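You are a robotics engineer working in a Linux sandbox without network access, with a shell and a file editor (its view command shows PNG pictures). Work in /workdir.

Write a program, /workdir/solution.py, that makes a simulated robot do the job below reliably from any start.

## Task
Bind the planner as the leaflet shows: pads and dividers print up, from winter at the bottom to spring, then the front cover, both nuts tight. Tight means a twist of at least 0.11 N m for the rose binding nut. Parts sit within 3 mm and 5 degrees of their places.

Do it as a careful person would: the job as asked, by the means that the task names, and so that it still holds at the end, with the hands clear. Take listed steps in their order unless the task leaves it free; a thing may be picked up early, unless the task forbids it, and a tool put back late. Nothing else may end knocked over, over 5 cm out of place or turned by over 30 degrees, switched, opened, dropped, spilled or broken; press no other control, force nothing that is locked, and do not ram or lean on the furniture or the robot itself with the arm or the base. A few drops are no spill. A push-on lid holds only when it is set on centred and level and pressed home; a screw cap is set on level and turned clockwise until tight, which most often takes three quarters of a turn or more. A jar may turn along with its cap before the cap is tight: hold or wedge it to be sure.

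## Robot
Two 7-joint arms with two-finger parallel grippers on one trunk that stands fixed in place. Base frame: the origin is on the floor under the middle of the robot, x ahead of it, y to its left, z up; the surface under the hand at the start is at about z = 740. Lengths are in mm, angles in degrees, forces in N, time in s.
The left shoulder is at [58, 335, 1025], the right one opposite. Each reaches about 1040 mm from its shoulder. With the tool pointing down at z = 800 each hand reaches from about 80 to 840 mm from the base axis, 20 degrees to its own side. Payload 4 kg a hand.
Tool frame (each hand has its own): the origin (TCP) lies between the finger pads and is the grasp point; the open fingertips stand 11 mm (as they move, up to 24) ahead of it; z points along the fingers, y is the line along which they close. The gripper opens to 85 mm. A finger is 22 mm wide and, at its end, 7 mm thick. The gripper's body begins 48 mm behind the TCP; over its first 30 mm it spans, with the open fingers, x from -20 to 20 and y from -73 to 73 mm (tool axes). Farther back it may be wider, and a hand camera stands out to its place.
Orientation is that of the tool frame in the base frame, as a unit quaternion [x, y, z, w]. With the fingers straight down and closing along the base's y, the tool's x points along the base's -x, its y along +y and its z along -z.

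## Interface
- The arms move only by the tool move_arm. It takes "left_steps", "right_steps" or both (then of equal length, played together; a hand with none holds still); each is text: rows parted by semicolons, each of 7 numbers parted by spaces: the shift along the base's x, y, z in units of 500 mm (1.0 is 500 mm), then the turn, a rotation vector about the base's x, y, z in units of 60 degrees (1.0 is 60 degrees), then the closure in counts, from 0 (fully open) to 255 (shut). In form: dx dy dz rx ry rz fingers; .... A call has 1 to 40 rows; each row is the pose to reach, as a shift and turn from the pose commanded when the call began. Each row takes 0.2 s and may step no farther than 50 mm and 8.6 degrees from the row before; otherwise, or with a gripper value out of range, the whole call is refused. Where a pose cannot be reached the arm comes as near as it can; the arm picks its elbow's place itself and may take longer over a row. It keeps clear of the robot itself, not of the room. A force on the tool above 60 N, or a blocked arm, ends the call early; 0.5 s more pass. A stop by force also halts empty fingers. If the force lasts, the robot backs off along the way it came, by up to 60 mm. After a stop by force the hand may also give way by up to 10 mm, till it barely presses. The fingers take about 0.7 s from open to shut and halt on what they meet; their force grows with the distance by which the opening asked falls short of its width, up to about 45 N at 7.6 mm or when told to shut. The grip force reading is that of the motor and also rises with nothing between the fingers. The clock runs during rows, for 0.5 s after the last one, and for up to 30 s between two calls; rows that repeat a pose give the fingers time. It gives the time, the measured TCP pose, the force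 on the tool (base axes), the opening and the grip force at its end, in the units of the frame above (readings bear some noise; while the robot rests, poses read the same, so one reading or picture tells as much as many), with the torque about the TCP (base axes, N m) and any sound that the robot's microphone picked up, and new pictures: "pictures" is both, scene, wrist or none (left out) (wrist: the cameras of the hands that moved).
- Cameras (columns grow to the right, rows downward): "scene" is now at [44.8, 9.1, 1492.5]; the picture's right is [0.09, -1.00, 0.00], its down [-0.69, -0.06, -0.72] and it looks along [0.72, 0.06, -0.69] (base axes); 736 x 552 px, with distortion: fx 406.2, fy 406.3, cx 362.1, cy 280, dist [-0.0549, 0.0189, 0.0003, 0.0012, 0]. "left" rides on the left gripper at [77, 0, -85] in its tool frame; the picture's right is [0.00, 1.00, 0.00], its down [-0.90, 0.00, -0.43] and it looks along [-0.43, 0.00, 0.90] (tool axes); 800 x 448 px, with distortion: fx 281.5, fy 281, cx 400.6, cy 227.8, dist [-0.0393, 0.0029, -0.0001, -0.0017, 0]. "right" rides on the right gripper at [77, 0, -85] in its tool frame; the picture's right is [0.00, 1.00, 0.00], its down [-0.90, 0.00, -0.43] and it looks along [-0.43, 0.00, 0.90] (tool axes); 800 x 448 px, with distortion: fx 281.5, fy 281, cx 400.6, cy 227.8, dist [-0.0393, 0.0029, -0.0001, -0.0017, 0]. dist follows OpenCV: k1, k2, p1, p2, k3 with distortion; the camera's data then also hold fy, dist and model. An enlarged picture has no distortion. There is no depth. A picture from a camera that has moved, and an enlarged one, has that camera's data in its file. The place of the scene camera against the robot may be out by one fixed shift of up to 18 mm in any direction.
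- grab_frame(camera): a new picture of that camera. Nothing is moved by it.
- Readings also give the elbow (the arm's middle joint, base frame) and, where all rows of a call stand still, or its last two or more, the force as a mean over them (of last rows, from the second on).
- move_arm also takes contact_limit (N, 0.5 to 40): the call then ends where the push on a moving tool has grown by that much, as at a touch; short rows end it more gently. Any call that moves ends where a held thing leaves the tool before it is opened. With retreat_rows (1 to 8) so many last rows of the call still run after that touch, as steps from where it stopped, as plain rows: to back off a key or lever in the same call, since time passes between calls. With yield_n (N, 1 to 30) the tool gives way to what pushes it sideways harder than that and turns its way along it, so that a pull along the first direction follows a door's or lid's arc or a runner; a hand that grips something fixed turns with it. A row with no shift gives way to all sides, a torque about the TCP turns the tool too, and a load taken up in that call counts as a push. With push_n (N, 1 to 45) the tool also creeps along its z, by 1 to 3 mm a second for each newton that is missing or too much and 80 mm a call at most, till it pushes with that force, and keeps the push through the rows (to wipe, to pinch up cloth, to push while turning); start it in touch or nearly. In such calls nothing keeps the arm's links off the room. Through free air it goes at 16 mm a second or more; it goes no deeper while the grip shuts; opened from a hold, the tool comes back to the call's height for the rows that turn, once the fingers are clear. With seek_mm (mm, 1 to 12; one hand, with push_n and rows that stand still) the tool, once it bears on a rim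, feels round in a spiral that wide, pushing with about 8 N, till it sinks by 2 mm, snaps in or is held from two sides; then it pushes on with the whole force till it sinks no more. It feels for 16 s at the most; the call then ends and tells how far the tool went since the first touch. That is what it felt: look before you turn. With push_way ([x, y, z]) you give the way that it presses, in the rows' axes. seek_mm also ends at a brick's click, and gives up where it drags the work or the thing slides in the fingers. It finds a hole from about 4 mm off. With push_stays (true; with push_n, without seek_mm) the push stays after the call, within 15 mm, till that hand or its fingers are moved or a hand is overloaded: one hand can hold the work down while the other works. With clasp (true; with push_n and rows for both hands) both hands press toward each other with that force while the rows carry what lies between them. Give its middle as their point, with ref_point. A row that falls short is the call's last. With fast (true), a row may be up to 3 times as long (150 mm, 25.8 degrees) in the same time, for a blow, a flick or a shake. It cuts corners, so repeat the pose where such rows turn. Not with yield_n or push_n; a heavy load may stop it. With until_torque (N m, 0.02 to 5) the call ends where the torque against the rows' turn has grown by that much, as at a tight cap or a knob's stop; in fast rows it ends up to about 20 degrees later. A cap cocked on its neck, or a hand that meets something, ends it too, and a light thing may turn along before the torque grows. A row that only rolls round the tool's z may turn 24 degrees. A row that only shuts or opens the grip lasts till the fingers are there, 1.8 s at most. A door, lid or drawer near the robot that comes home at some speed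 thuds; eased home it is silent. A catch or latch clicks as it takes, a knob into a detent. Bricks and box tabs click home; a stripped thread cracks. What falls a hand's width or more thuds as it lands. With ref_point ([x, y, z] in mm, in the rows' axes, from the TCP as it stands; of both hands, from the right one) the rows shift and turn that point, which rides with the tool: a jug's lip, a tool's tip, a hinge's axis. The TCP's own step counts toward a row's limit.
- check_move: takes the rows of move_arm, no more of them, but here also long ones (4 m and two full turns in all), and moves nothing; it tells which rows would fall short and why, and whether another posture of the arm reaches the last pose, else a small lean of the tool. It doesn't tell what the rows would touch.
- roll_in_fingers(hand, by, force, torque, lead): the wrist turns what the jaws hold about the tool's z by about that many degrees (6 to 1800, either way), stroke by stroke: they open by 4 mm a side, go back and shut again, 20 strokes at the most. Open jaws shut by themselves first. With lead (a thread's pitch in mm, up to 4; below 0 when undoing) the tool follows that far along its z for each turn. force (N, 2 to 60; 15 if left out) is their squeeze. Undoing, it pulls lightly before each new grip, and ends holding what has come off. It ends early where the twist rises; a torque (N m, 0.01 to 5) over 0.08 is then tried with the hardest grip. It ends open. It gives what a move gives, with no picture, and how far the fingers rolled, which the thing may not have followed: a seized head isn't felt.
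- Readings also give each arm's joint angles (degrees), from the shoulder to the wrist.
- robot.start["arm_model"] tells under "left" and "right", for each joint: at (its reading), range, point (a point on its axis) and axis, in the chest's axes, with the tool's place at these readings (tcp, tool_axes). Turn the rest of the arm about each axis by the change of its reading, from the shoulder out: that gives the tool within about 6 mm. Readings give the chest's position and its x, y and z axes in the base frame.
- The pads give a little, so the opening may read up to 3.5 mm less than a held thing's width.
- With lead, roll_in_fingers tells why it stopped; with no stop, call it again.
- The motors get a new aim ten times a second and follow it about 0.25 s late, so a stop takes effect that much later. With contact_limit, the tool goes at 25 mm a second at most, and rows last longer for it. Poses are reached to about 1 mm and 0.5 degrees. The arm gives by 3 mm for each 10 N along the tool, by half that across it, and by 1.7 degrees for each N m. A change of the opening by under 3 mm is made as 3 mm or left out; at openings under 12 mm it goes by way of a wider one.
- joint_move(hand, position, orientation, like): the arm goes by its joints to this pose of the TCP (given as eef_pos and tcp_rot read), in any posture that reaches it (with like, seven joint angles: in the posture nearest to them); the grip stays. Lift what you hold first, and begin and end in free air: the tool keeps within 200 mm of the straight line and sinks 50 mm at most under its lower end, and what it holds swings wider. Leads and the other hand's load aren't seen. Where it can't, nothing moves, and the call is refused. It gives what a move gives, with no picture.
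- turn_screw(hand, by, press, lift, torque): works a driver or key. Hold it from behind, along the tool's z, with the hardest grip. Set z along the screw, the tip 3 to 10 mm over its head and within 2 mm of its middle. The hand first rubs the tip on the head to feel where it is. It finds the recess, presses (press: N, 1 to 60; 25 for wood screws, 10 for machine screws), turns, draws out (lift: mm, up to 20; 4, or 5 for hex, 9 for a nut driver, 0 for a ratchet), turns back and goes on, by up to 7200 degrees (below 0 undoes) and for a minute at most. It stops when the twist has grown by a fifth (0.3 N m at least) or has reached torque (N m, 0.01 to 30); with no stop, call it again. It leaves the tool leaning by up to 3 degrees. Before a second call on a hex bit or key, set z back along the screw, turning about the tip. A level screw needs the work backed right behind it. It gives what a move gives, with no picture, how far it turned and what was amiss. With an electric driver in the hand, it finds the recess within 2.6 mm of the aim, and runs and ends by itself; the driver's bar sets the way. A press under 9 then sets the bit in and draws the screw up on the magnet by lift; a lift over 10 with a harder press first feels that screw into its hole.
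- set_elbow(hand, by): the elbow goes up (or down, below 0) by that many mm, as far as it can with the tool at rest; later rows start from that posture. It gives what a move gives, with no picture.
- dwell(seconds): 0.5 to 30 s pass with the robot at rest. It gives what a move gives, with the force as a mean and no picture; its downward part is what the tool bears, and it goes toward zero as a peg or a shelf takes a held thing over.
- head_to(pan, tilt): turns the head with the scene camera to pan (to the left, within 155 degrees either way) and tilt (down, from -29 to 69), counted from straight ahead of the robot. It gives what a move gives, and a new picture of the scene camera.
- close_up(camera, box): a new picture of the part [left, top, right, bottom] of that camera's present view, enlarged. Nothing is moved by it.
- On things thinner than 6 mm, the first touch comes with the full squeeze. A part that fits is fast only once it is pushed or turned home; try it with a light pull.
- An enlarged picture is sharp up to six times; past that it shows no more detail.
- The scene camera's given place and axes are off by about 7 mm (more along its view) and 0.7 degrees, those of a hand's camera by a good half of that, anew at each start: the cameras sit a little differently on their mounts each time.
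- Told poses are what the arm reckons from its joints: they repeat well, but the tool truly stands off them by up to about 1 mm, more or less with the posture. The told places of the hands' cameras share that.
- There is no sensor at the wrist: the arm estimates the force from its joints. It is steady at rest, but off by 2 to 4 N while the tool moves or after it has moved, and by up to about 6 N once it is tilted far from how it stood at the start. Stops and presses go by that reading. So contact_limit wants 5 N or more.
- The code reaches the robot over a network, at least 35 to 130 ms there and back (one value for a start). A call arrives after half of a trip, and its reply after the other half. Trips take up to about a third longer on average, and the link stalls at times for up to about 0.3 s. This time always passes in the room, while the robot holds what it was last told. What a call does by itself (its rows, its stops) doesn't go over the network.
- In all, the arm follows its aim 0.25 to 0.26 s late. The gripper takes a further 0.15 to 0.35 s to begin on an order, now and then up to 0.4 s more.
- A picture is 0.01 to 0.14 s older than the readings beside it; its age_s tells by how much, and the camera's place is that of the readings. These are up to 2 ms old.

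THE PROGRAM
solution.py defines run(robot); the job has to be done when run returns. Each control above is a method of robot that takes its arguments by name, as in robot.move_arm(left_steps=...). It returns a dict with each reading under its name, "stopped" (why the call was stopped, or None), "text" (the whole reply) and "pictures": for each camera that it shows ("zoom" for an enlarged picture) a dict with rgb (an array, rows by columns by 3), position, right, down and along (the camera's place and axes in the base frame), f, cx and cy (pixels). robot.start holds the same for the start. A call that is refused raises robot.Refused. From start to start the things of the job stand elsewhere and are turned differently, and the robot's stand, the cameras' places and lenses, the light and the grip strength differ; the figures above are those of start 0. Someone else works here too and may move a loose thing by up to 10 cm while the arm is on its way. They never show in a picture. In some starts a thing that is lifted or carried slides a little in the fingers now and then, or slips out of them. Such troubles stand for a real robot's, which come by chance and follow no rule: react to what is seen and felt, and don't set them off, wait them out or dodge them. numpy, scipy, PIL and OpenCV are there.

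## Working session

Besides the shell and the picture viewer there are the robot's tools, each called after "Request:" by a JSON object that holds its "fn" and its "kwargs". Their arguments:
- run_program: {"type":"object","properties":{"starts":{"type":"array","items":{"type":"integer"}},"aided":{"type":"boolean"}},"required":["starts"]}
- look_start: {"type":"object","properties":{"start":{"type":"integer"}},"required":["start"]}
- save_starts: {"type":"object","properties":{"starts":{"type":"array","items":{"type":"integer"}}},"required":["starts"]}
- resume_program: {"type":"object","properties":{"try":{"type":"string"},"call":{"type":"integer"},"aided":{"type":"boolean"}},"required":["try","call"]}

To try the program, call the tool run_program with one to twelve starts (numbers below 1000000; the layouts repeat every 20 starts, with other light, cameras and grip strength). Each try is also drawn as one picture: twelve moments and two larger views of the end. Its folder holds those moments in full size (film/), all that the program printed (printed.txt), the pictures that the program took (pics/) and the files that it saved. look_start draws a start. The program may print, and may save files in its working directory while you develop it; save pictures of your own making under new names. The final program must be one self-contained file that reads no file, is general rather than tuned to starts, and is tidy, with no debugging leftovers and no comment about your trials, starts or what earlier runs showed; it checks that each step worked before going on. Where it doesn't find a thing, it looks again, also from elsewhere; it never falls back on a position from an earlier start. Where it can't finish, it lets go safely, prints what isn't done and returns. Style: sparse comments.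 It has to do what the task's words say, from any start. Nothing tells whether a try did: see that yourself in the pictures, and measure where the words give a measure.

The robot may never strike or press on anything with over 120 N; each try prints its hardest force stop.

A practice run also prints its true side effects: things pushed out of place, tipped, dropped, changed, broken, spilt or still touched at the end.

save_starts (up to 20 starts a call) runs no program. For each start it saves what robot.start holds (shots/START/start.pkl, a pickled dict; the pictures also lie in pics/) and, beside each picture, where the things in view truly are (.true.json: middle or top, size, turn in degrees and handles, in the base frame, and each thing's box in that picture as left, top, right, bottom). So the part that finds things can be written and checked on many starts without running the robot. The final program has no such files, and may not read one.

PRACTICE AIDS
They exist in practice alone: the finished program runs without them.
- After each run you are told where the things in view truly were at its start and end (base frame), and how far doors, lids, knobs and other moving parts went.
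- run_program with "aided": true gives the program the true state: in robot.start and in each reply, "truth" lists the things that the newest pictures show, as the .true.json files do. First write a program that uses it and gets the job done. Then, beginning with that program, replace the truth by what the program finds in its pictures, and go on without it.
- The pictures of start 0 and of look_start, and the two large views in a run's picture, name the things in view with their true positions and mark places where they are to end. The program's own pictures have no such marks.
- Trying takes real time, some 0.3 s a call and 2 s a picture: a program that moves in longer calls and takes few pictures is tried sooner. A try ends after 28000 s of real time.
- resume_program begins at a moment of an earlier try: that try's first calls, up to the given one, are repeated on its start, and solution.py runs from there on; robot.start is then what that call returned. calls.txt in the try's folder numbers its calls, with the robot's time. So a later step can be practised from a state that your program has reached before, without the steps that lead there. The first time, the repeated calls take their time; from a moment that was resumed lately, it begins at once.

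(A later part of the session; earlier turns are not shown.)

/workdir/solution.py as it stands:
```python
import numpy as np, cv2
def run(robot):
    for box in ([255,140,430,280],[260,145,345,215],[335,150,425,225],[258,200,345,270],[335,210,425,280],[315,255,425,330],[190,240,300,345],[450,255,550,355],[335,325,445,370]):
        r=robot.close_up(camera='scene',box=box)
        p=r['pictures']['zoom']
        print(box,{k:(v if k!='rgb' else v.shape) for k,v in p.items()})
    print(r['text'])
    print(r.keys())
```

Request:
{"fn": "run_program", "kwargs": {"starts": [0], "aided": true}}

```text
start 0: the program ran to its end; ended at 1 s after 9 calls; force stops 0; side effects: none; picture: runs/002_start0/film.png
truly, at the start (base frame, mm): blue page pad middle [720.0, -262.0, 800.0], turned -6.0 degrees; blue tab divider middle [695.0, 410.0, 807.0], turned -159.0 degrees; orange page pad middle [729.0, -182.0, 800.0], turned -6.0 degrees; orange tab divider middle [738.0, 298.0, 807.0], turned -159.0 degrees; yellow page pad middle [716.0, -302.0, 800.0], turned -6.0 degrees; yellow tab divider middle [680.0, 448.0, 807.0], turned -159.0 degrees; green page pad middle [724.0, -222.0, 800.0], turned -6.0 degrees; green tab divider middle [724.0, 336.0, 807.0], turned -159.0 degrees; planner front cover middle [709.0, 373.0, 804.0], turned -159.0 degrees; rose binding nut middle [586.0, 88.0, 746.0], turned -82.0 degrees; rose binding nut middle [653.0, -94.0, 746.0], turned -6.0 degrees; teal earbud case middle [605.0, 660.0, 752.0], turned -20.0 degrees; pink travel mouse middle [620.0, 745.0, 755.0], turned -4.0 degrees; orange battery case middle [700.0, 670.0, 750.0], turned -10.0 degrees; pad rack middle [722.0, -242.0, 771.0], turned -96.0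 degrees; grey action camera middle [732.0, 754.0, 761.0], turned 5.0 degrees
truly, at the end (base frame, mm): blue page pad middle [720.0, -262.0, 800.0], turned -6.0 degrees; blue tab divider middle [695.0, 410.0, 807.0], turned -159.0 degrees; orange page pad middle [729.0, -182.0, 800.0], turned -6.0 degrees; orange tab divider middle [738.0, 298.0, 807.0], turned -159.0 degrees; yellow page pad middle [716.0, -302.0, 800.0], turned -6.0 degrees; yellow tab divider middle [680.0, 448.0, 807.0], turned -159.0 degrees; green page pad middle [724.0, -222.0, 800.0], turned -6.0 degrees; green tab divider middle [724.0, 336.0, 807.0], turned -159.0 degrees; planner front cover middle [709.0, 373.0, 804.0], turned -159.0 degrees; rose binding nut middle [586.0, 88.0, 746.0], turned -82.0 degrees; rose binding nut middle [653.0, -94.0, 746.0], turned -6.0 degrees; teal earbud case middle [605.0, 660.0, 752.0], turned -20.0 degrees; pink travel mouse middle [620.0, 745.0, 755.0], turned -4.0 degrees; orange battery case middle [700.0, 670.0, 750.0], turned -10.0 degrees; pad rack middle [722.0, -242.0, 771.0], turned -96.0 degrees; grey action camera middle [732.0, 754.0, 761.0], turned 5.0 degrees
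]), 'along': array([ 0.719 ,  0.0652, -0.6919]), 'f': 1579.7, 'cx': 445.7, 'cy': 550.3, 'age_s': 0.029, 'rgb': (550, 736, 3)}
[260, 145, 345, 215] {'position': array([  44.8,    9.1, 1492.5]), 'right': array([ 0.0903, -0.9959,  0.    ]), 'down': array([-0.6891, -0.0625, -0.722 ]), 'along': array([ 0.719 ,  0.0652, -0.6919]), 'f': 3136.7, 'cx': 832.9, 'cy': 1052.8, 'age_s': 0.036, 'rgb': (550, 736, 3)}
[335, 150, 425, 225] {'position': array([  44.8,    9.1, 1492.5]), 'right': array([ 0.0903, -0.9959,  0.    ]), 'down': array([-0.6891, -0.0625, -0.722 ]), 'along': array([ 0.719 ,  0.0652, -0.6919]), 'f': 2950.1, 'cx': 237.3, 'cy': 950.0, 'age_s': 0.042, 'rgb': (550, 736, 3)}
[258, 200, 345, 270] {'position': array([  44.8,    9.1, 1492.5]), 'right': array([ 0.0903, -0.9959,  0.    ]), 'down': array([-0.6891, -0.0625, -0.722 ]), 'along': array([ 0.719 ,  0.0652, -0.6919]), 'f': 3170.7, 'cx': 843.6, 'cy': 628.6, 'age_s': 0.029, 'rgb': (550, 736, 3)}
[335, 210, 425, 280] {'position': array([  44.8,    9.1, 1492.5]), 'right': array([ 0.0903, -0.9959,  0.    ]), 'down': array([-0.6891, -0.0624, -0.722 ]), 'along': array([ 0.719 ,  0.0652, -0.6919]), 'f': 3186.1, 'cx': 227.5, 'cy': 550.3, 'age_s': 0.025, 'rgb': (550, 736, 3)}
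[315, 255, 425, 330] {'position': array([  44.8,    9.1, 1492.5]), 'right': array([ 0.0903, -0.9959,  0.    ]), 'down': array([-0.6891, -0.0624, -0.722 ]), 'along': array([ 0.719 ,  0.0652, -0.6919]), 'f': 2712.2, 'cx': 315.1, 'cy': 191.3, 'age_s': 0.055, 'rgb': (550, 736, 3)}
[190, 240, 300, 345] {'position': array([  44.8,    9.1, 1492.5]), 'right': array([ 0.0903, -0.9959,  0.    ]), 'down': array([-0.6891, -0.0624, -0.722 ]), 'along': array([ 0.7191,  0.0652, -0.6919]), 'f': 2104.5, 'cx': 980.6, 'cy': 209.7, 'age_s': 0.055, 'rgb': (550, 736, 3)}
[450, 255, 550, 355] {'position': array([  44.8,    9.1, 1492.5]), 'right': array([ 0.0903, -0.9959,  0.    ]), 'down': array([-0.6891, -0.0624, -0.722 ]), 'along': array([ 0.719 ,  0.0652, -0.6919]), 'f': 2212.6, 'cx': -389.1, 'cy': 137.5, 'age_s': 0.052, 'rgb': (550, 736, 3)}
[335, 325, 445, 370] {'position': array([  44.8,    9.1, 1492.5]), 'right': array([ 0.0903, -0.9959,  0.    ]), 'down': array([-0.6891, -0.0624, -0.722 ]), 'along': array([ 0.719 ,  0.0652, -0.6919]), 'f': 2707.9, 'cx': 181.3, 'cy': -175.9, 'age_s': 0.048, 'rgb': (550, 736, 3)}
6.67 times; it has an f, cx and cy of its own
dict_keys(['stopped', 'text', '6.67 times; it has an f, cx and cy of its own', 'truth', 'pictures'])
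```

```bash
cd /workdir && ls runs/002_start0 runs/002_start0/pics; cat runs/002_start0/calls.txt; python3 -c "
import cv2,numpy as np,glob
fs=sorted(glob.glob('runs/002_start0/pics/*zoom*.png'))
ims=[cv2.imread(f) for f in fs]
cv2.imwrite('v/a.png',np.vstack([np.hstack(ims[1:3]),np.hstack(ims[3:5])]))
cv2.imwrite('v/b.png',np.vstack([np.hstack(ims[5:7]),np.hstack(ims[7:9])]))
"
```

```text
runs/002_start0:
calls.txt
film
film.png
pics
printed.txt
solution.py

runs/002_start0/pics:
000_left.json
000_left.png
000_right.json
000_right.png
000_scene.json
000_scene.png
001_zoom.json
001_zoom.png
002_zoom.json
002_zoom.png
003_zoom.json
003_zoom.png
004_zoom.json
004_zoom.png
005_zoom.json
005_zoom.png
006_zoom.json
006_zoom.png
007_zoom.json
007_zoom.png
008_zoom.json
008_zoom.png
009_zoom.json
009_zoom.png
1 0.3 s close_up
2 0.4 s close_up
3 0.6 s close_up
4 0.7 s close_up
5 0.8 s close_up
6 1.0 s close_up
7 1.2 s close_up
8 1.3 s close_up
9 1.4 s close_up
```

View /workdir/v/a.png

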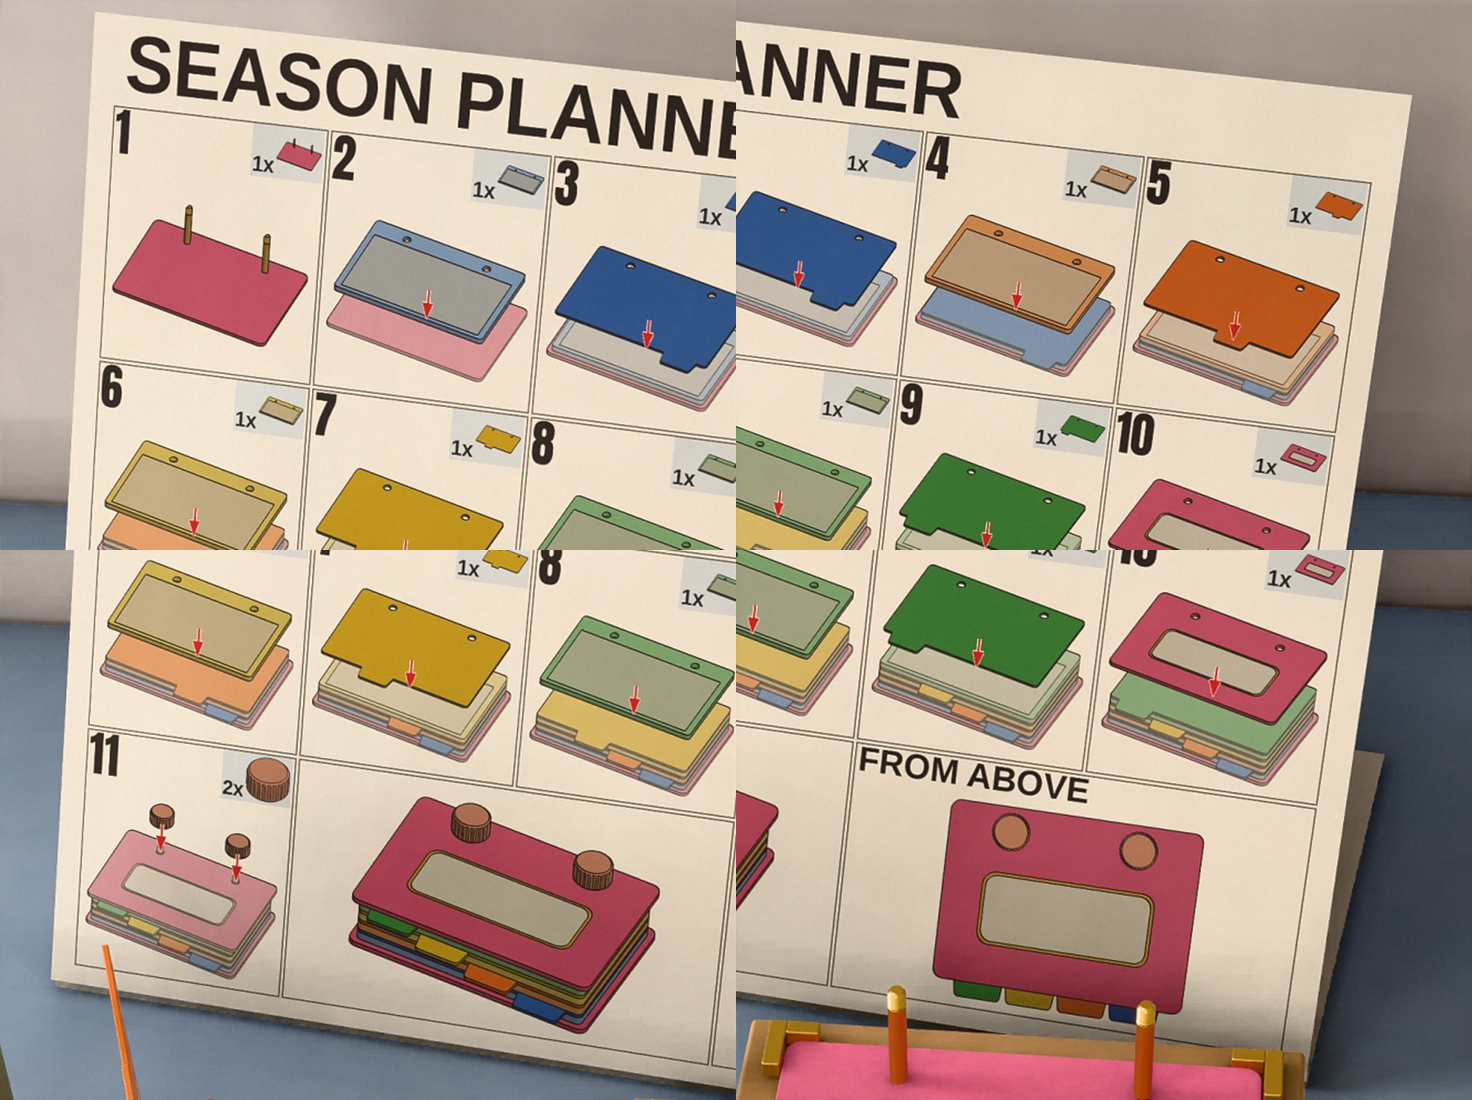

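View /workdir/v/b.png

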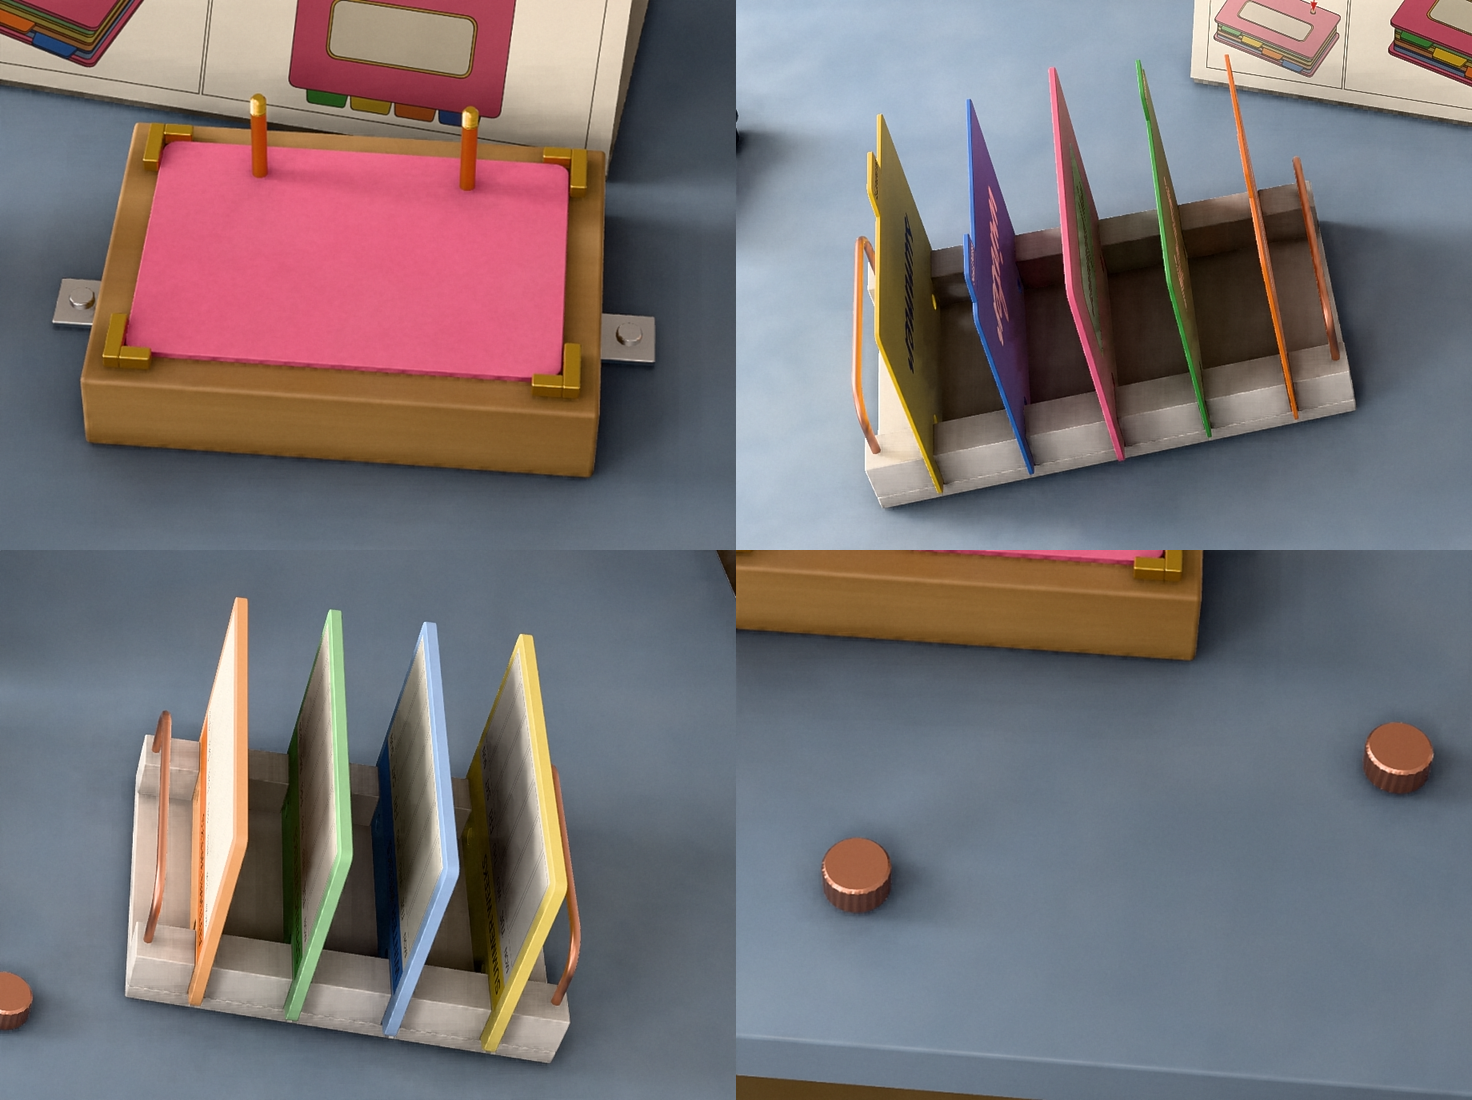

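```bash
mkdir -p /workdir/dev && cd /workdir/dev && cat > kin.py <<'EOF'
import numpy as np, pickle
from scipy.spatial.transform import Rotation as Rot
class Kin:
    def __init__(s,m,chest=np.array([0,0,1025.])):
        s.at=np.array(m['at']); s.ax=np.array(m['axis']); s.ax/=np.linalg.norm(s.ax,axis=1)[:,None]
        s.pt=np.array(m['point'])+chest; s.rng=np.array(m['range']); s.tcp=np.array(m['tcp'])+chest
        s.R0=Rot.from_matrix(np.array(m['tool_axes']).T).as_matrix()
    def fk(s,q):
        R=np.eye(3); t=np.zeros(3); A=[];P=[]
        for a,p,d in zip(s.ax,s.pt,np.radians(q-s.at)):
            A.append(R@a); P.append(R@p+t)
            Q=Rot.from_rotvec(a*d).as_matrix()
            t=R@(p-Q@p)+t; R=R@Q
        return R@s.tcp+t,R@s.R0,np.array(A),np.array(P)
    def ik(s,p,R,q0,it=100):
        q=np.array(q0,float)
        for i in range(it):
            x,Q,A,P=s.fk(q)
            e=np.r_[(p-x)/300,Rot.from_matrix(R@Q.T).as_rotvec()]
            if np.abs(e).max()<1e-4: break
            J=np.vstack([np.cross(A,x-P).T/300,A.T])
            d=J.T@np.linalg.solve(J@J.T+1e-3*np.eye(6),e)
            d*=min(1,0.3/np.abs(d).max())
            q=np.clip(q+np.degrees(d),s.rng[:,0],s.rng[:,1])
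        return q,np.abs(e).max()
def frame(z,y):
    z=np.array(z,float);z/=np.linalg.norm(z);y=np.array(y,float);y-=z*(y@z);y/=np.linalg.norm(y)
    return np.c_[np.cross(y,z),y,z]
if __name__=='__main__':
    np.set_printoptions(precision=0,suppress=True,linewidth=200)
    d=pickle.load(open('../shots/0/start.pkl','rb'))
    rng=np.random.default_rng(0)
    for h,sg in (('right',-1),('left',1)):
        k=Kin(d['arm_model'][h])
        for nm,p,R in [('place camout',[715,20,815],frame([1,0,-.14],[0,0,sg])),('place camin',[715,20,815],frame([1,0,-.14],[0,0,-sg])),
                       ('grasp away',[700,sg*250,850],frame([0,0,-1],[0,-1,0])),('post vertical',[806,sg*60,825],frame([0,0,-1],[0,-1,0]))]:
            print(h,nm)
            S=[]
            for i in range(40):
                q,e=k.ik(np.array(p,float),R,np.clip(k.at+rng.normal(0,60,7),k.rng[:,0],k.rng[:,1]))
                if e<1e-3 and q[1]>0 : S.append((q,k.fk(q)[3][3]))
            S.sort(key=lambda a:a[1][1])
            for q,el in S[::max(1,len(S)//7)]: print('   ',q,el)
EOF
python3 kin.py
```

```text
right place camout
    [   8.  120.  -97.   89. -158.   95. -175.] [ 427. -292.  822.]
    [   8.  120.  -97.   89. -158.   95. -175.] [ 427. -292.  822.]
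    [  84.  126.  109.   93. -118.   25.  -98.] [106.   4. 773.]
    [  86.  112.   89.   93. -149.   10.  -53.] [ 96.  56. 862.]
    [  86.  108.   84.   93. -175.    9.  -22.] [ 99.  66. 889.]
    [  85.  105.   80.   93.  -19.   -9. -175.] [103.  73. 912.]
    [  85.  105.   80.   93.  -19.   -9. -175.] [103.  73. 912.]
    [  84.  100.   75.   92.  -41.  -13. -148.] [112.  80. 943.]
right place camin
    [   8.  120.  -97.   89.   22.  -95. -175.] [ 427. -292.  822.]
    [   8.  105.  -77.   89. -175.   99.  -14.] [ 465. -283.  922.]
    [   8.  105.  -77.   89. -175.   99.  -14.] [ 465. -283.  922.]
    [ 41.  72.  -7.  91. 135.  74. -73.] [ 368.  -74. 1155.]
    [ 47.  72.   3.  91. 131.  68. -78.] [ 337.  -42. 1158.]
    [  84.  126.  109.   93. -118.   25.   82.] [106.   4. 773.]
    [ 63.  75.  29.  92. 122.  51. -93.] [ 250.   31. 1129.]
    [ 86. 110.  87.  93.  21.  -9. -40.] [ 97.  61. 874.]
    [  85.  105.   80.   93.  161.    9. -175.] [103.  73. 911.]
    [  79.   89.   58.   92.  120.   27. -116.] [ 151.   81. 1028.]
right grasp away
    [-14.  72. -73.  52.  65.  89. -35.] [ 444. -433. 1162.]
    [ -8.  62. -42.  52.  38.  77. -25.] [ 425. -386. 1227.]
    [ 7. 56. -0. 53.  0. 71. -7.] [ 406. -294. 1262.]
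    [ 9. 56.  6. 53. -5. 71. -4.] [ 404. -279. 1262.]
    [ 18.  57.  28.  54. -24.  74.   6.] [ 400. -227. 1251.]
    [ 22.  59.  41.  54. -36.  77.  11.] [ 399. -197. 1235.]
    [ 30.  68.  72.  55. -62.  88.  21.] [ 405. -141. 1174.]
    [ 31.  70.  76.  55. -66.  90.  22.] [ 407. -136. 1163.]
    [ 31.  84. 109.  55. -96. 109.  24.] [ 427. -127. 1064.]
    [ 31.  81. 103.  55. -90. 105.  25.] [ 423. -124. 1083.]
right post vertical
left place camout
    [  81.   96.   68.   98.  -40.  -23. -145.] [135. -81. 975.]
    [  84.  104.   78.   98.  -19.  -17. -175.] [113. -73. 914.]
    [  85.  116.   92.   98. -156.   17.  -49.] [101. -44. 836.]
    [  84.  126.  105.   98. -134.   25.  -81.] [107.  -4. 773.]
    [ 47.  71.   8.  97. -46. -68. -86.] [ 337.   45. 1163.]
    [   3.  126. -102.   95. -152.   92. -168.] [406. 326. 786.]
    [   2.  120.  -94.   95. -158.   95. -175.] [429. 332. 822.]
left place camin
    [  81.   95.   67.   98.  138.   24. -142.] [138. -81. 982.]
    [ 83. 102.  75.  98. -28. -19.  17.] [119. -77. 935.]
    [ 39.  71.  -4.  96. 138.  75. -79.] [ 372.   84. 1164.]
    [ 34.  72. -12.  96. 141.  79. -73.] [ 395.  113. 1158.]
    [ 28.  74. -21.  96. 145.  84. -67.] [ 419.  147. 1145.]
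    [   3.  104.  -74.   95. -175.   99.  -16.] [470. 320. 930.]
    [   3.  104.  -74.   95. -175.   99.  -16.] [470. 320. 930.]
    [   3.  104.  -74.   95. -175.   99.  -16.] [470. 320. 930.]
    [   3.  126. -102.   95.   28.  -92. -167.] [404. 325. 783.]
left grasp away
    [ 32.  80.  99.  55. -86. 103.  25.] [ 420.  123. 1095.]
    [  31.   83.  106.   55.   86. -108. -156.] [ 425.  126. 1071.]
    [ 32.  75.  87.  55. -75.  96.  24.] [ 412.  126. 1131.]
    [ 31.  85. 111.  55. -98. 110.  24.] [ 428.  129. 1058.]
    [  30.   86.  114.   55. -101.  112.   24.] [ 430.  131. 1049.]
    [  30.   87.  116.   55. -103.  113.   23.] [ 432.  134. 1042.]
    [ 27.  64.  58.  55. -50.  82.  17.] [ 401.  164. 1207.]
    [ -2.  58. -25.  53.  22.  73. -18.] [ 415.  349. 1249.]
    [ -3.  58. -26.  53.  23.  73. -19.] [ 416.  352. 1248.]
    [ -3.  59. -27.  53.  24.  73. -19.] [ 417.  355. 1247.]
    [ -5.  60. -34.  52.  30.  75. -22.] [ 420.  369. 1239.]
    [ -6.  61. -38.  52.  34.  76. -24.] [ 422.  378. 1234.]
    [-11.  65. -55.  52.  49.  81. -30.] [ 432.  409. 1205.]
left post vertical
```

```bash
cd /workdir/dev && cat > base.py <<'EOF'
import numpy as np, cv2, pickle
from scipy.spatial.transform import Rotation as Rot
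np.set_printoptions(precision=2,suppress=True,linewidth=200)
X,Y,Z=np.eye(3)
def unit(v):
    v=np.asarray(v,float); return v/np.linalg.norm(v)
def turn(axis,deg): return Rot.from_rotvec(unit(axis)*np.radians(deg)).as_matrix()
def frame(z,y):
    z=unit(z);y=np.asarray(y,float);y=unit(y-z*(y@z)); return np.c_[np.cross(y,z),y,z]
def counts(w): return int(np.clip(round(255*(1-w/85.)),0,255))
class Arm:
    def __init__(s,robot,name,shared):
        s.robot,s.name,s.sh=robot,name,shared; s.side=1 if name=='left' else -1; s.grip=0
    def read(s,k): return np.array(s.sh['r'][s.name+'_'+k],float)
    @property
    def p(s): return s.read('eef_pos')
    @property
    def R(s): return Rot.from_quat(s.read('tcp_rot')).as_matrix()
    def note(s,r):
        s.sh['r']=r; return r
    def rows(s,rows,**kw):
        t=';'.join(' '.join('%.6f'%v for v in np.r_[np.array(d)/500,np.array(w)/60])+' %d'%g for d,w,g in rows)
        return s.note(s.robot.move_arm(**{s.name+'_steps':t},**kw))
    def shift(s,d=(0,0,0),w=(0,0,0),step=40,astep=8,**kw):
        d=np.array(d,float);w=np.array(w,float)
        n=int(max(1,np.ceil(np.linalg.norm(d)/step),np.ceil(np.linalg.norm(w)/astep)))
        return s.rows([(d*i/n,w*i/n,s.grip) for i in range(1,n+1)],**kw)
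    def goto(s,p,R=None,**kw):
        w=(0,0,0) if R is None else Rot.from_matrix(R@s.R.T).as_rotvec(degrees=True)
        return s.shift(np.array(p)-s.p,w,**kw)
    def fingers(s,g,n=1):
        s.grip=g; return s.rows([((0,0,0),(0,0,0),g)]*n)
    def jm(s,p,R,like=None):
        kw={} if like is None else dict(like=[float(v) for v in like])
        return s.note(s.robot.joint_move(hand=s.name,position=[float(v) for v in p],orientation=Rot.from_matrix(R).as_quat().tolist(),**kw))
    def say(s,tag=''):
        r=s.sh['r']
        print(tag,'t=%.1f'%r['clock'],s.name[0],'p',s.p,'q',s.read('joint angles').round(0),'F',s.read('wrist_force'),'T',s.read('ft_torque'),'w',s.read('gripper_width'),s.read('finger_force'),'STOP:'+str(r['stopped']) if r['stopped'] else '')
def project(c,P):
    d=np.asarray(P,float)-c['position']; z=d@c['along']; x=d@c['right']/z; y=d@c['down']/z
    if c.get('dist') is not None:
        k1,k2,p1,p2,k3=c['dist']; r=x*x+y*y; g=1+r*(k1+r*(k2+r*k3))
        x,y=x*g+2*p1*x*y+p2*(r+2*x*x),y*g+p1*(r+2*y*y)+2*p2*x*y
    return np.stack([c['cx']+c['f']*x,c['cy']+c.get('fy',c['f'])*y],-1)
def zoom_at(robot,name,cam,P,half):
    P=np.array(P,float); u,v=project(cam,P); h=half*cam['f']/((P-cam['position'])@cam['along'])
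    H,W=cam['rgb'].shape[:2]
    return robot.close_up(camera=name,box=[float(max(0,u-h)),float(max(0,v-h*H/W)),float(min(W,u+h)),float(min(H,v+h*H/W))])['pictures']['zoom']
def find(truth,name):
    if isinstance(truth,dict): truth=truth['things']
    return [t for t in truth if t['name']==name]
EOF
cat > e1.py <<'EOF'
def run(robot):
    sh={'r':robot.start}; L=Arm(robot,'left',sh); Rr=Arm(robot,'right',sh)
    tr=robot.start['truth']; print(type(tr))
    t=find(tr,'blue page pad')[0]; c=np.array(t['centre']); yaw=t['yaw']
    away=frame(-Z,-Y)
    r=Rr.jm([600,-260,1000],away,[7,45,0,70,0,70,-7]); Rr.say('ready'); print(r['text'])
    r=L.jm([600,300,1000],away,[7,45,0,70,0,70,-7]); L.say('ready')
    Rg=turn(Z,yaw)@away
    Rr.grip=counts(24)
    Rr.goto([c[0],c[1],900],Rg,pictures='wrist'); Rr.say('above')
    Rr.goto([c[0],c[1],856],Rg,step=15,pictures='wrist'); Rr.say('down')
    Rr.fingers(255); Rr.say('grip')
    Rr.shift([0,0,40],step=10); Rr.say('lift')
    Rr.shift(Rg[:,0]*-70+Z*90,pictures='wrist'); Rr.say('lift')
    Rp=frame(turn(Y,8)@X,-Z)
    r=Rr.goto([600,-120,960],Rp); Rr.say('turn'); print(r['text'])
    r=Rr.goto([690,20,880],Rp,pictures='both'); Rr.say('hover'); print(r['text'])
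    sc=r['pictures']['scene']
    zoom_at(robot,'scene',sc,[760,20,850],110)
    Ro=frame(turn(Y,-35)@-Z,-Y)
    r=L.goto([740,170,960],Ro,pictures='both'); L.say('obs')
    lc=r['pictures']['left']
    zoom_at(robot,'left',lc,[760,20,860],130)
    zoom_at(robot,'left',lc,[780,60,868],30)
    print(r['truth'])
EOF
cat base.py e1.py > ../solution.py
```

```text
(no output)
```

Request:
{"fn": "run_program", "kwargs": {"starts": [2], "aided": true}}

```text
start 2: the program ran to its end; ended at 32 s after 13 calls; force stops 0; side effects: plan winter pad is still touched; picture: runs/003_start2/film.png
truly, at the start (base frame, mm): blue page pad middle [708.0, -256.0, 800.0], turned -5.0 degrees; blue tab divider middle [766.0, 349.0, 807.0], turned 173.0 degrees; orange page pad middle [716.0, -176.0, 800.0], turned -5.0 degrees; orange tab divider middle [752.0, 230.0, 807.0], turned 173.0 degrees; yellow page pad middle [705.0, -296.0, 800.0], turned -5.0 degrees; yellow tab divider middle [771.0, 389.0, 807.0], turned 173.0 degrees; green page pad middle [712.0, -216.0, 800.0], turned -5.0 degrees; green tab divider middle [757.0, 270.0, 807.0], turned 173.0 degrees; planner front cover middle [762.0, 310.0, 804.0], turned 173.0 degrees; rose binding nut middle [595.0, 23.0, 746.0], turned -95.0 degrees; rose binding nut middle [600.0, -112.0, 746.0], turned -110.0 degrees; pad rack middle [710.0, -236.0, 771.0], turned -95.0 degrees; planner back cover middle [765.0, 20.0, 796.0], turned -90.0 degrees
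truly, at the end (base frame, mm): blue page pad middle [746.0, 20.0, 872.0], turned -90.0 degrees; blue tab divider middle [766.0, 349.0, 807.0], turned 173.0 degrees; orange page pad middle [716.0, -176.0, 800.0], turned -5.0 degrees; orange tab divider middle [752.0, 230.0, 807.0], turned 173.0 degrees; yellow page pad middle [705.0, -296.0, 800.0], turned -5.0 degrees; yellow tab divider middle [771.0, 389.0, 807.0], turned 173.0 degrees; green page pad middle [712.0, -216.0, 800.0], turned -5.0 degrees; green tab divider middle [757.0, 270.0, 807.0], turned 173.0 degrees; planner front cover middle [762.0, 310.0, 804.0], turned 173.0 degrees; planner back cover middle [765.0, 20.0, 796.0], turned -90.0 degrees; tab rack middle [762.0, 310.0, 771.0], turned -97.0 degrees; pad rack middle [710.0, -236.0, 771.0], turned -95.0 degrees; planner leaflet middle [981.0, -56.0, 873.0], turned -88.0 degrees
tcp_rot: [-0.532, 0.536, -0.464, 0.463]
right_wrist_force: [3.8, -2.0, 0.1]
right_ft_torque: [-0.51, -0.23, 0.37]
right_gripper_width: 4.9
right_finger_force: 22.3
right_joint angles: [32.4, 65.9, -23.2, 97.6, -42.9, -82.8, -62.1]
right_elbow: [387.0, -130.0, 1199.1]
right joints allow a turn about the tool's z of: [200.0, -360.0]
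chest position: [-0.0, -0.1, 1024.8]
chest axes: [[1.0, 0.0, 0.0], [0.0, 1.0, 0.0], [0.0, 0.0, 1.0]]
head pan, tilt: [2.3, 42.0]
obs t=31.8 l p [739.6 170.7 959.9] q [ 19.  37.   2.  82.  19.  30. -32.] F [-1.4  1.9  0. ] T [-0.31 -0.21 -0.42] w 85.3 0.0 
[{'name': 'blue page pad', 'centre': [746.0, 20.0, 872.0], 'size': [150.0, 105.0, 5.0], 'yaw': -90.0, 'tilt': 8, 'foot_top_z': [863.0, 882.0]}, {'name': 'blue tab divider', 'centre': [766.0, 349.0, 807.0], 'size': [150.0, 119.0, 2.0], 'yaw': 173.0, 'tilt': 90, 'foot_top_z': [748.0, 867.0]}, {'name': 'orange page pad', 'centre': [716.0, -176.0, 800.0], 'size': [150.0, 105.0, 5.0], 'yaw': -5.0, 'tilt': 90, 'foot_top_z': [748.0, 853.0]}, {'name': 'orange tab divider', 'centre': [752.0, 230.0, 807.0], 'size': [150.0, 119.0, 2.0], 'yaw': 173.0, 'tilt': 90, 'foot_top_z': [748.0, 867.0]}, {'name': 'yellow page pad', 'centre': [705.0, -296.0, 800.0], 'size': [150.0, 105.0, 5.0], 'yaw': -5.0, 'tilt': 90, 'foot_top_z': [748.0, 853.0]}, {'name': 'yellow tab divider', 'centre': [771.0, 389.0, 807.0], 'size': [150.0, 119.0, 2.0], 'yaw': 173.0, 'tilt': 90, 'foot_top_z': [748.0, 867.0]}, {'name': 'green page pad', 'centre': [712.0, -216.0, 800.0], 'size': [150.0, 105.0, 5.0], 'yaw': -5.0, 'tilt': 90, 'foot_top_z': [748.0, 853.0]}, {'name': 'green tab divider', 'centre': [757.0, 270.0, 807.0], 'size': [150.0, 119.0, 2.0], 'yaw': 173.0, 'tilt': 90, 'foot_top_z': [748.0, 867.0]}, {'name': 'planner front cover', 'centre': [762.0, 310.0, 804.0], 'size': [158.0, 113.0, 3.0], 'yaw': 173.0, 'tilt': 90, 'foot_top_z': [748.0, 861.0]}, {'name': 'planner back cover', 'centre': [765.0, 20.0, 796.0], 'size': [158.0, 113.0, 42.0], 'yaw': -90.0, 'tilt': 0, 'foot_top_z': [775.0, 817.0]}, {'name': 'tab rack', 'centre': [762.0, 310.0, 771.0], 'size': [216.0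, 136.0, 62.0], 'yaw': -97.0, 'tilt': 0, 'foot_top_z': [740.0, 802.0]}, {'name': 'pad rack', 'centre': [710.0, -236.0, 771.0], 'size': [176.0, 136.0, 62.0], 'yaw': -95.0, 'tilt': 0, 'foot_top_z': [740.0, 802.0]}, {'name': 'planner leaflet', 'centre': [981.0, -56.0, 873.0], 'size': [420.0, 193.0, 265.0], 'yaw': -88.0, 'tilt': 0, 'foot_top_z': [740.0, 1005.0]}]
```

```bash
cd /workdir && grep -E "t=[0-9]" runs/003_start2/printed.txt; ls runs/003_start2/pics | grep png; cat > dev/mont.py <<'EOF'
import sys,cv2,numpy as np
def mont(ims,cols=2,out='/workdir/v/a.png',scale=1.0):
    ims=[cv2.imread(i) if isinstance(i,str) else i for i in ims]
    if scale!=1: ims=[cv2.resize(i,None,fx=scale,fy=scale,interpolation=cv2.INTER_AREA) for i in ims]
    H=max(i.shape[0] for i in ims);W=max(i.shape[1] for i in ims)
    rows=(len(ims)+cols-1)//cols
    M=np.zeros((rows*H,cols*W,3),np.uint8)
    for k,i in enumerate(ims): M[k//cols*H:k//cols*H+i.shape[0],k%cols*W:k%cols*W+i.shape[1]]=i
    cv2.imwrite(out,M)
if __name__=='__main__': mont(sys.argv[3:],int(sys.argv[1]),scale=float(sys.argv[2]))
EOF
cd runs/003_start2/pics; python3 /workdir/dev/mont.py 2 1 003_right.png 009_scene.png 010_zoom.png 011_left.png 012_zoom.png 013_zoom.png
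```

```text
ready t=9.0 r p [ 600.2 -259.5 1000. ] q [  1.  35. -12.  67.   6.  79. -12.] F [-0.5 -0.3  1.4] T [-0.03 -0.05  0.05] w 85.3 0.1 
ready t=17.2 l p [600.  300.5 999.8] q [-2. 34. -9. 68.  5. 78. -7.] F [-0.1  0.7  1. ] T [-0.16 -0.03 -0.01] w 85.3 0.0 
above t=19.0 r p [ 707.4 -256.1  899.5] q [  4.  55.  -8.  47.   7.  79. -15.] F [0.8 1.3 1.8] T [-0.12  0.22 -0.16] w 24.0 0.1 
down t=20.2 r p [ 708.6 -256.3  856.5] q [  4.  57.  -8.  49.   7.  74. -15.] F [-0.8  0.6  1.2] T [-0.01 -0.22  0.14] w 24.0 0.0 
grip t=21.4 r p [ 708.4 -256.   856.5] q [  4.  57.  -8.  50.   7.  74. -15.] F [-0.5  1.   0.7] T [-0.04 -0.14  0.08] w 5.1 22.1 
lift t=22.7 r p [ 708.4 -256.1  896.7] q [  4.  55.  -8.  46.   7.  79. -14.] F [ 1.4  1.2 -0.5] T [-0.18  0.29 -0.29] w 5.1 22.7 
lift t=24.0 r p [ 638.1 -250.1  986.7] q [  4.  41.  -9.  58.   6.  82. -16.] F [-0.3  0.8  1.4] T [-0.19  0.01 -0.07] w 4.9 22.3 
turn t=27.9 r p [ 600.4 -119.7  959.7] q [ 23.  50. -25. 131. -40. -93. -74.] F [ 4.4 -2.2  0.8] T [-0.4   0.01  0.6 ] w 4.9 22.8 
hover t=29.4 r p [690.4  19.4 880. ] q [ 32.  66. -23.  98. -43. -83. -62.] F [ 3.8 -2.   0.1] T [-0.51 -0.23  0.37] w 4.9 22.3 
obs t=31.8 l p [739.6 170.7 959.9] q [ 19.  37.   2.  82.  19.  30. -32.] F [-1.4  1.9  0. ] T [-0.31 -0.21 -0.42] w 85.3 0.0 
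000_left.png
000_right.png
000_scene.png
005_right.png
006_right.png
010_right.png
013_right.png
013_scene.png
014_zoom.png
015_left.png
015_scene.png
016_zoom.png
017_zoom.png[ WARN:0@0.008] global loadsave.cpp:275 findDecoder imread_('003_right.png'): can't open/read file: check file path/integrity
[ WARN:0@0.008] global loadsave.cpp:275 findDecoder imread_('009_scene.png'): can't open/read file: check file path/integrity
[ WARN:0@0.008] global loadsave.cpp:275 findDecoder imread_('010_zoom.png'): can't open/read file: check file path/integrity
[ WARN:0@0.008] global loadsave.cpp:275 findDecoder imread_('011_left.png'): can't open/read file: check file path/integrity
[ WARN:0@0.008] global loadsave.cpp:275 findDecoder imread_('012_zoom.png'): can't open/read file: check file path/integrity
[ WARN:0@0.008] global loadsave.cpp:275 findDecoder imread_('013_zoom.png'): can't open/read file: check file path/integrity
Traceback (most recent call last):
  File "/workdir/dev/mont.py", line 10, in <module>
    if __name__=='__main__': mont(sys.argv[3:],int(sys.argv[1]),scale=float(sys.argv[2]))
                             ~~~~^^^^^^^^^^^^^^^^^^^^^^^^^^^^^^^^^^^^^^^^^^^^^^^^^^^^^^^^
  File "/workdir/dev/mont.py", line 5, in mont
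    H=max(i.shape[0] for i in ims);W=max(i.shape[1] for i in ims)
  File "/workdir/dev/mont.py", line 5, in <genexpr>
    H=max(i.shape[0] for i in ims);W=max(i.shape[1] for i in ims)
          ^^^^^^^
AttributeError: 'NoneType' object has no attribute 'shape'
```

View /workdir/runs/003_start2/film.png

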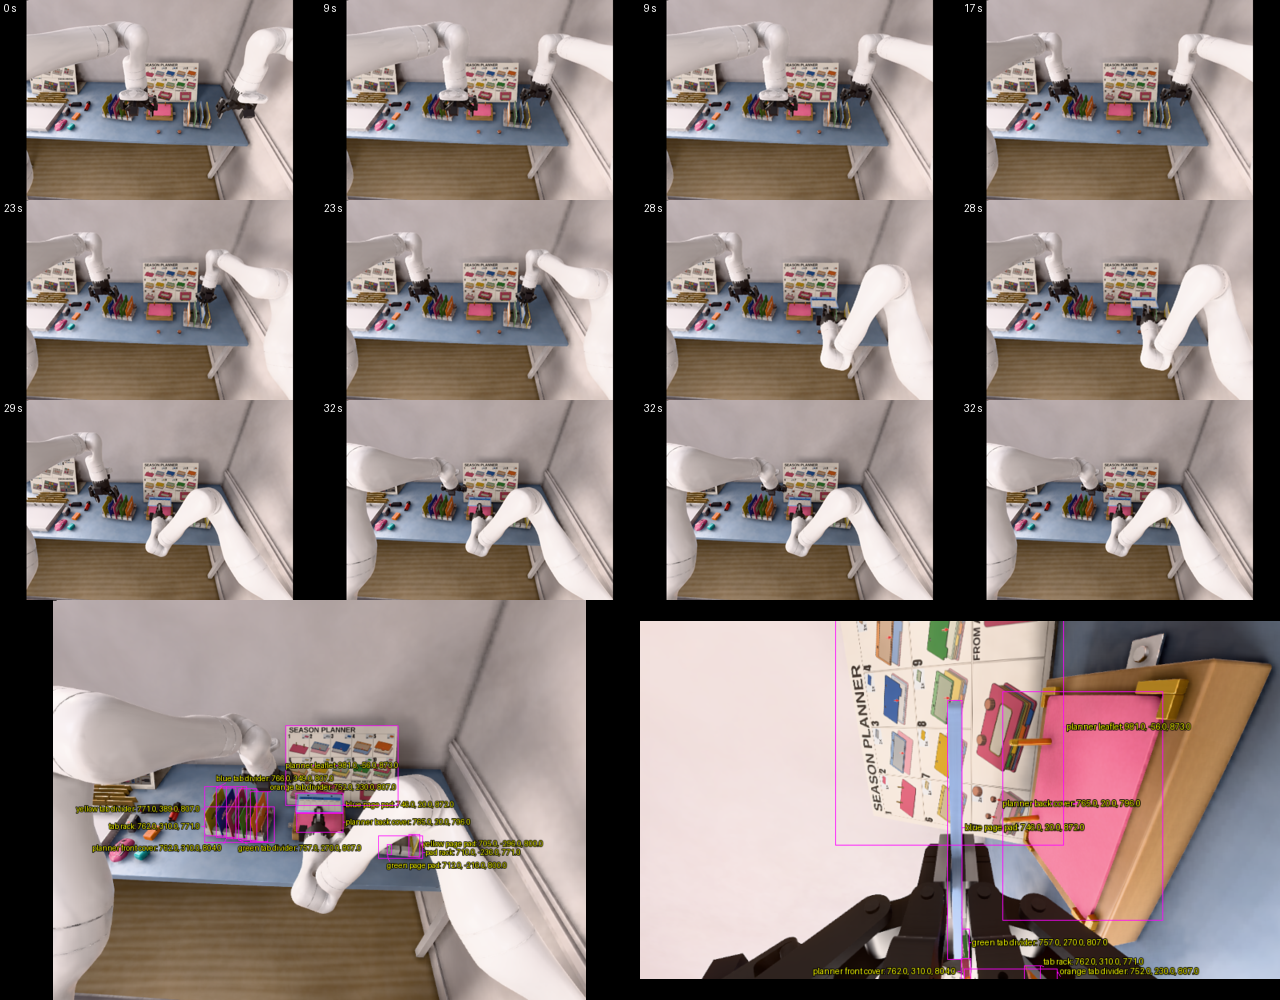

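```bash
cd /workdir/runs/003_start2/pics; python3 /workdir/dev/mont.py 2 1 005_right.png 006_right.png 014_zoom.png 015_left.png 016_zoom.png 017_zoom.png
```

```text
(no output)
```

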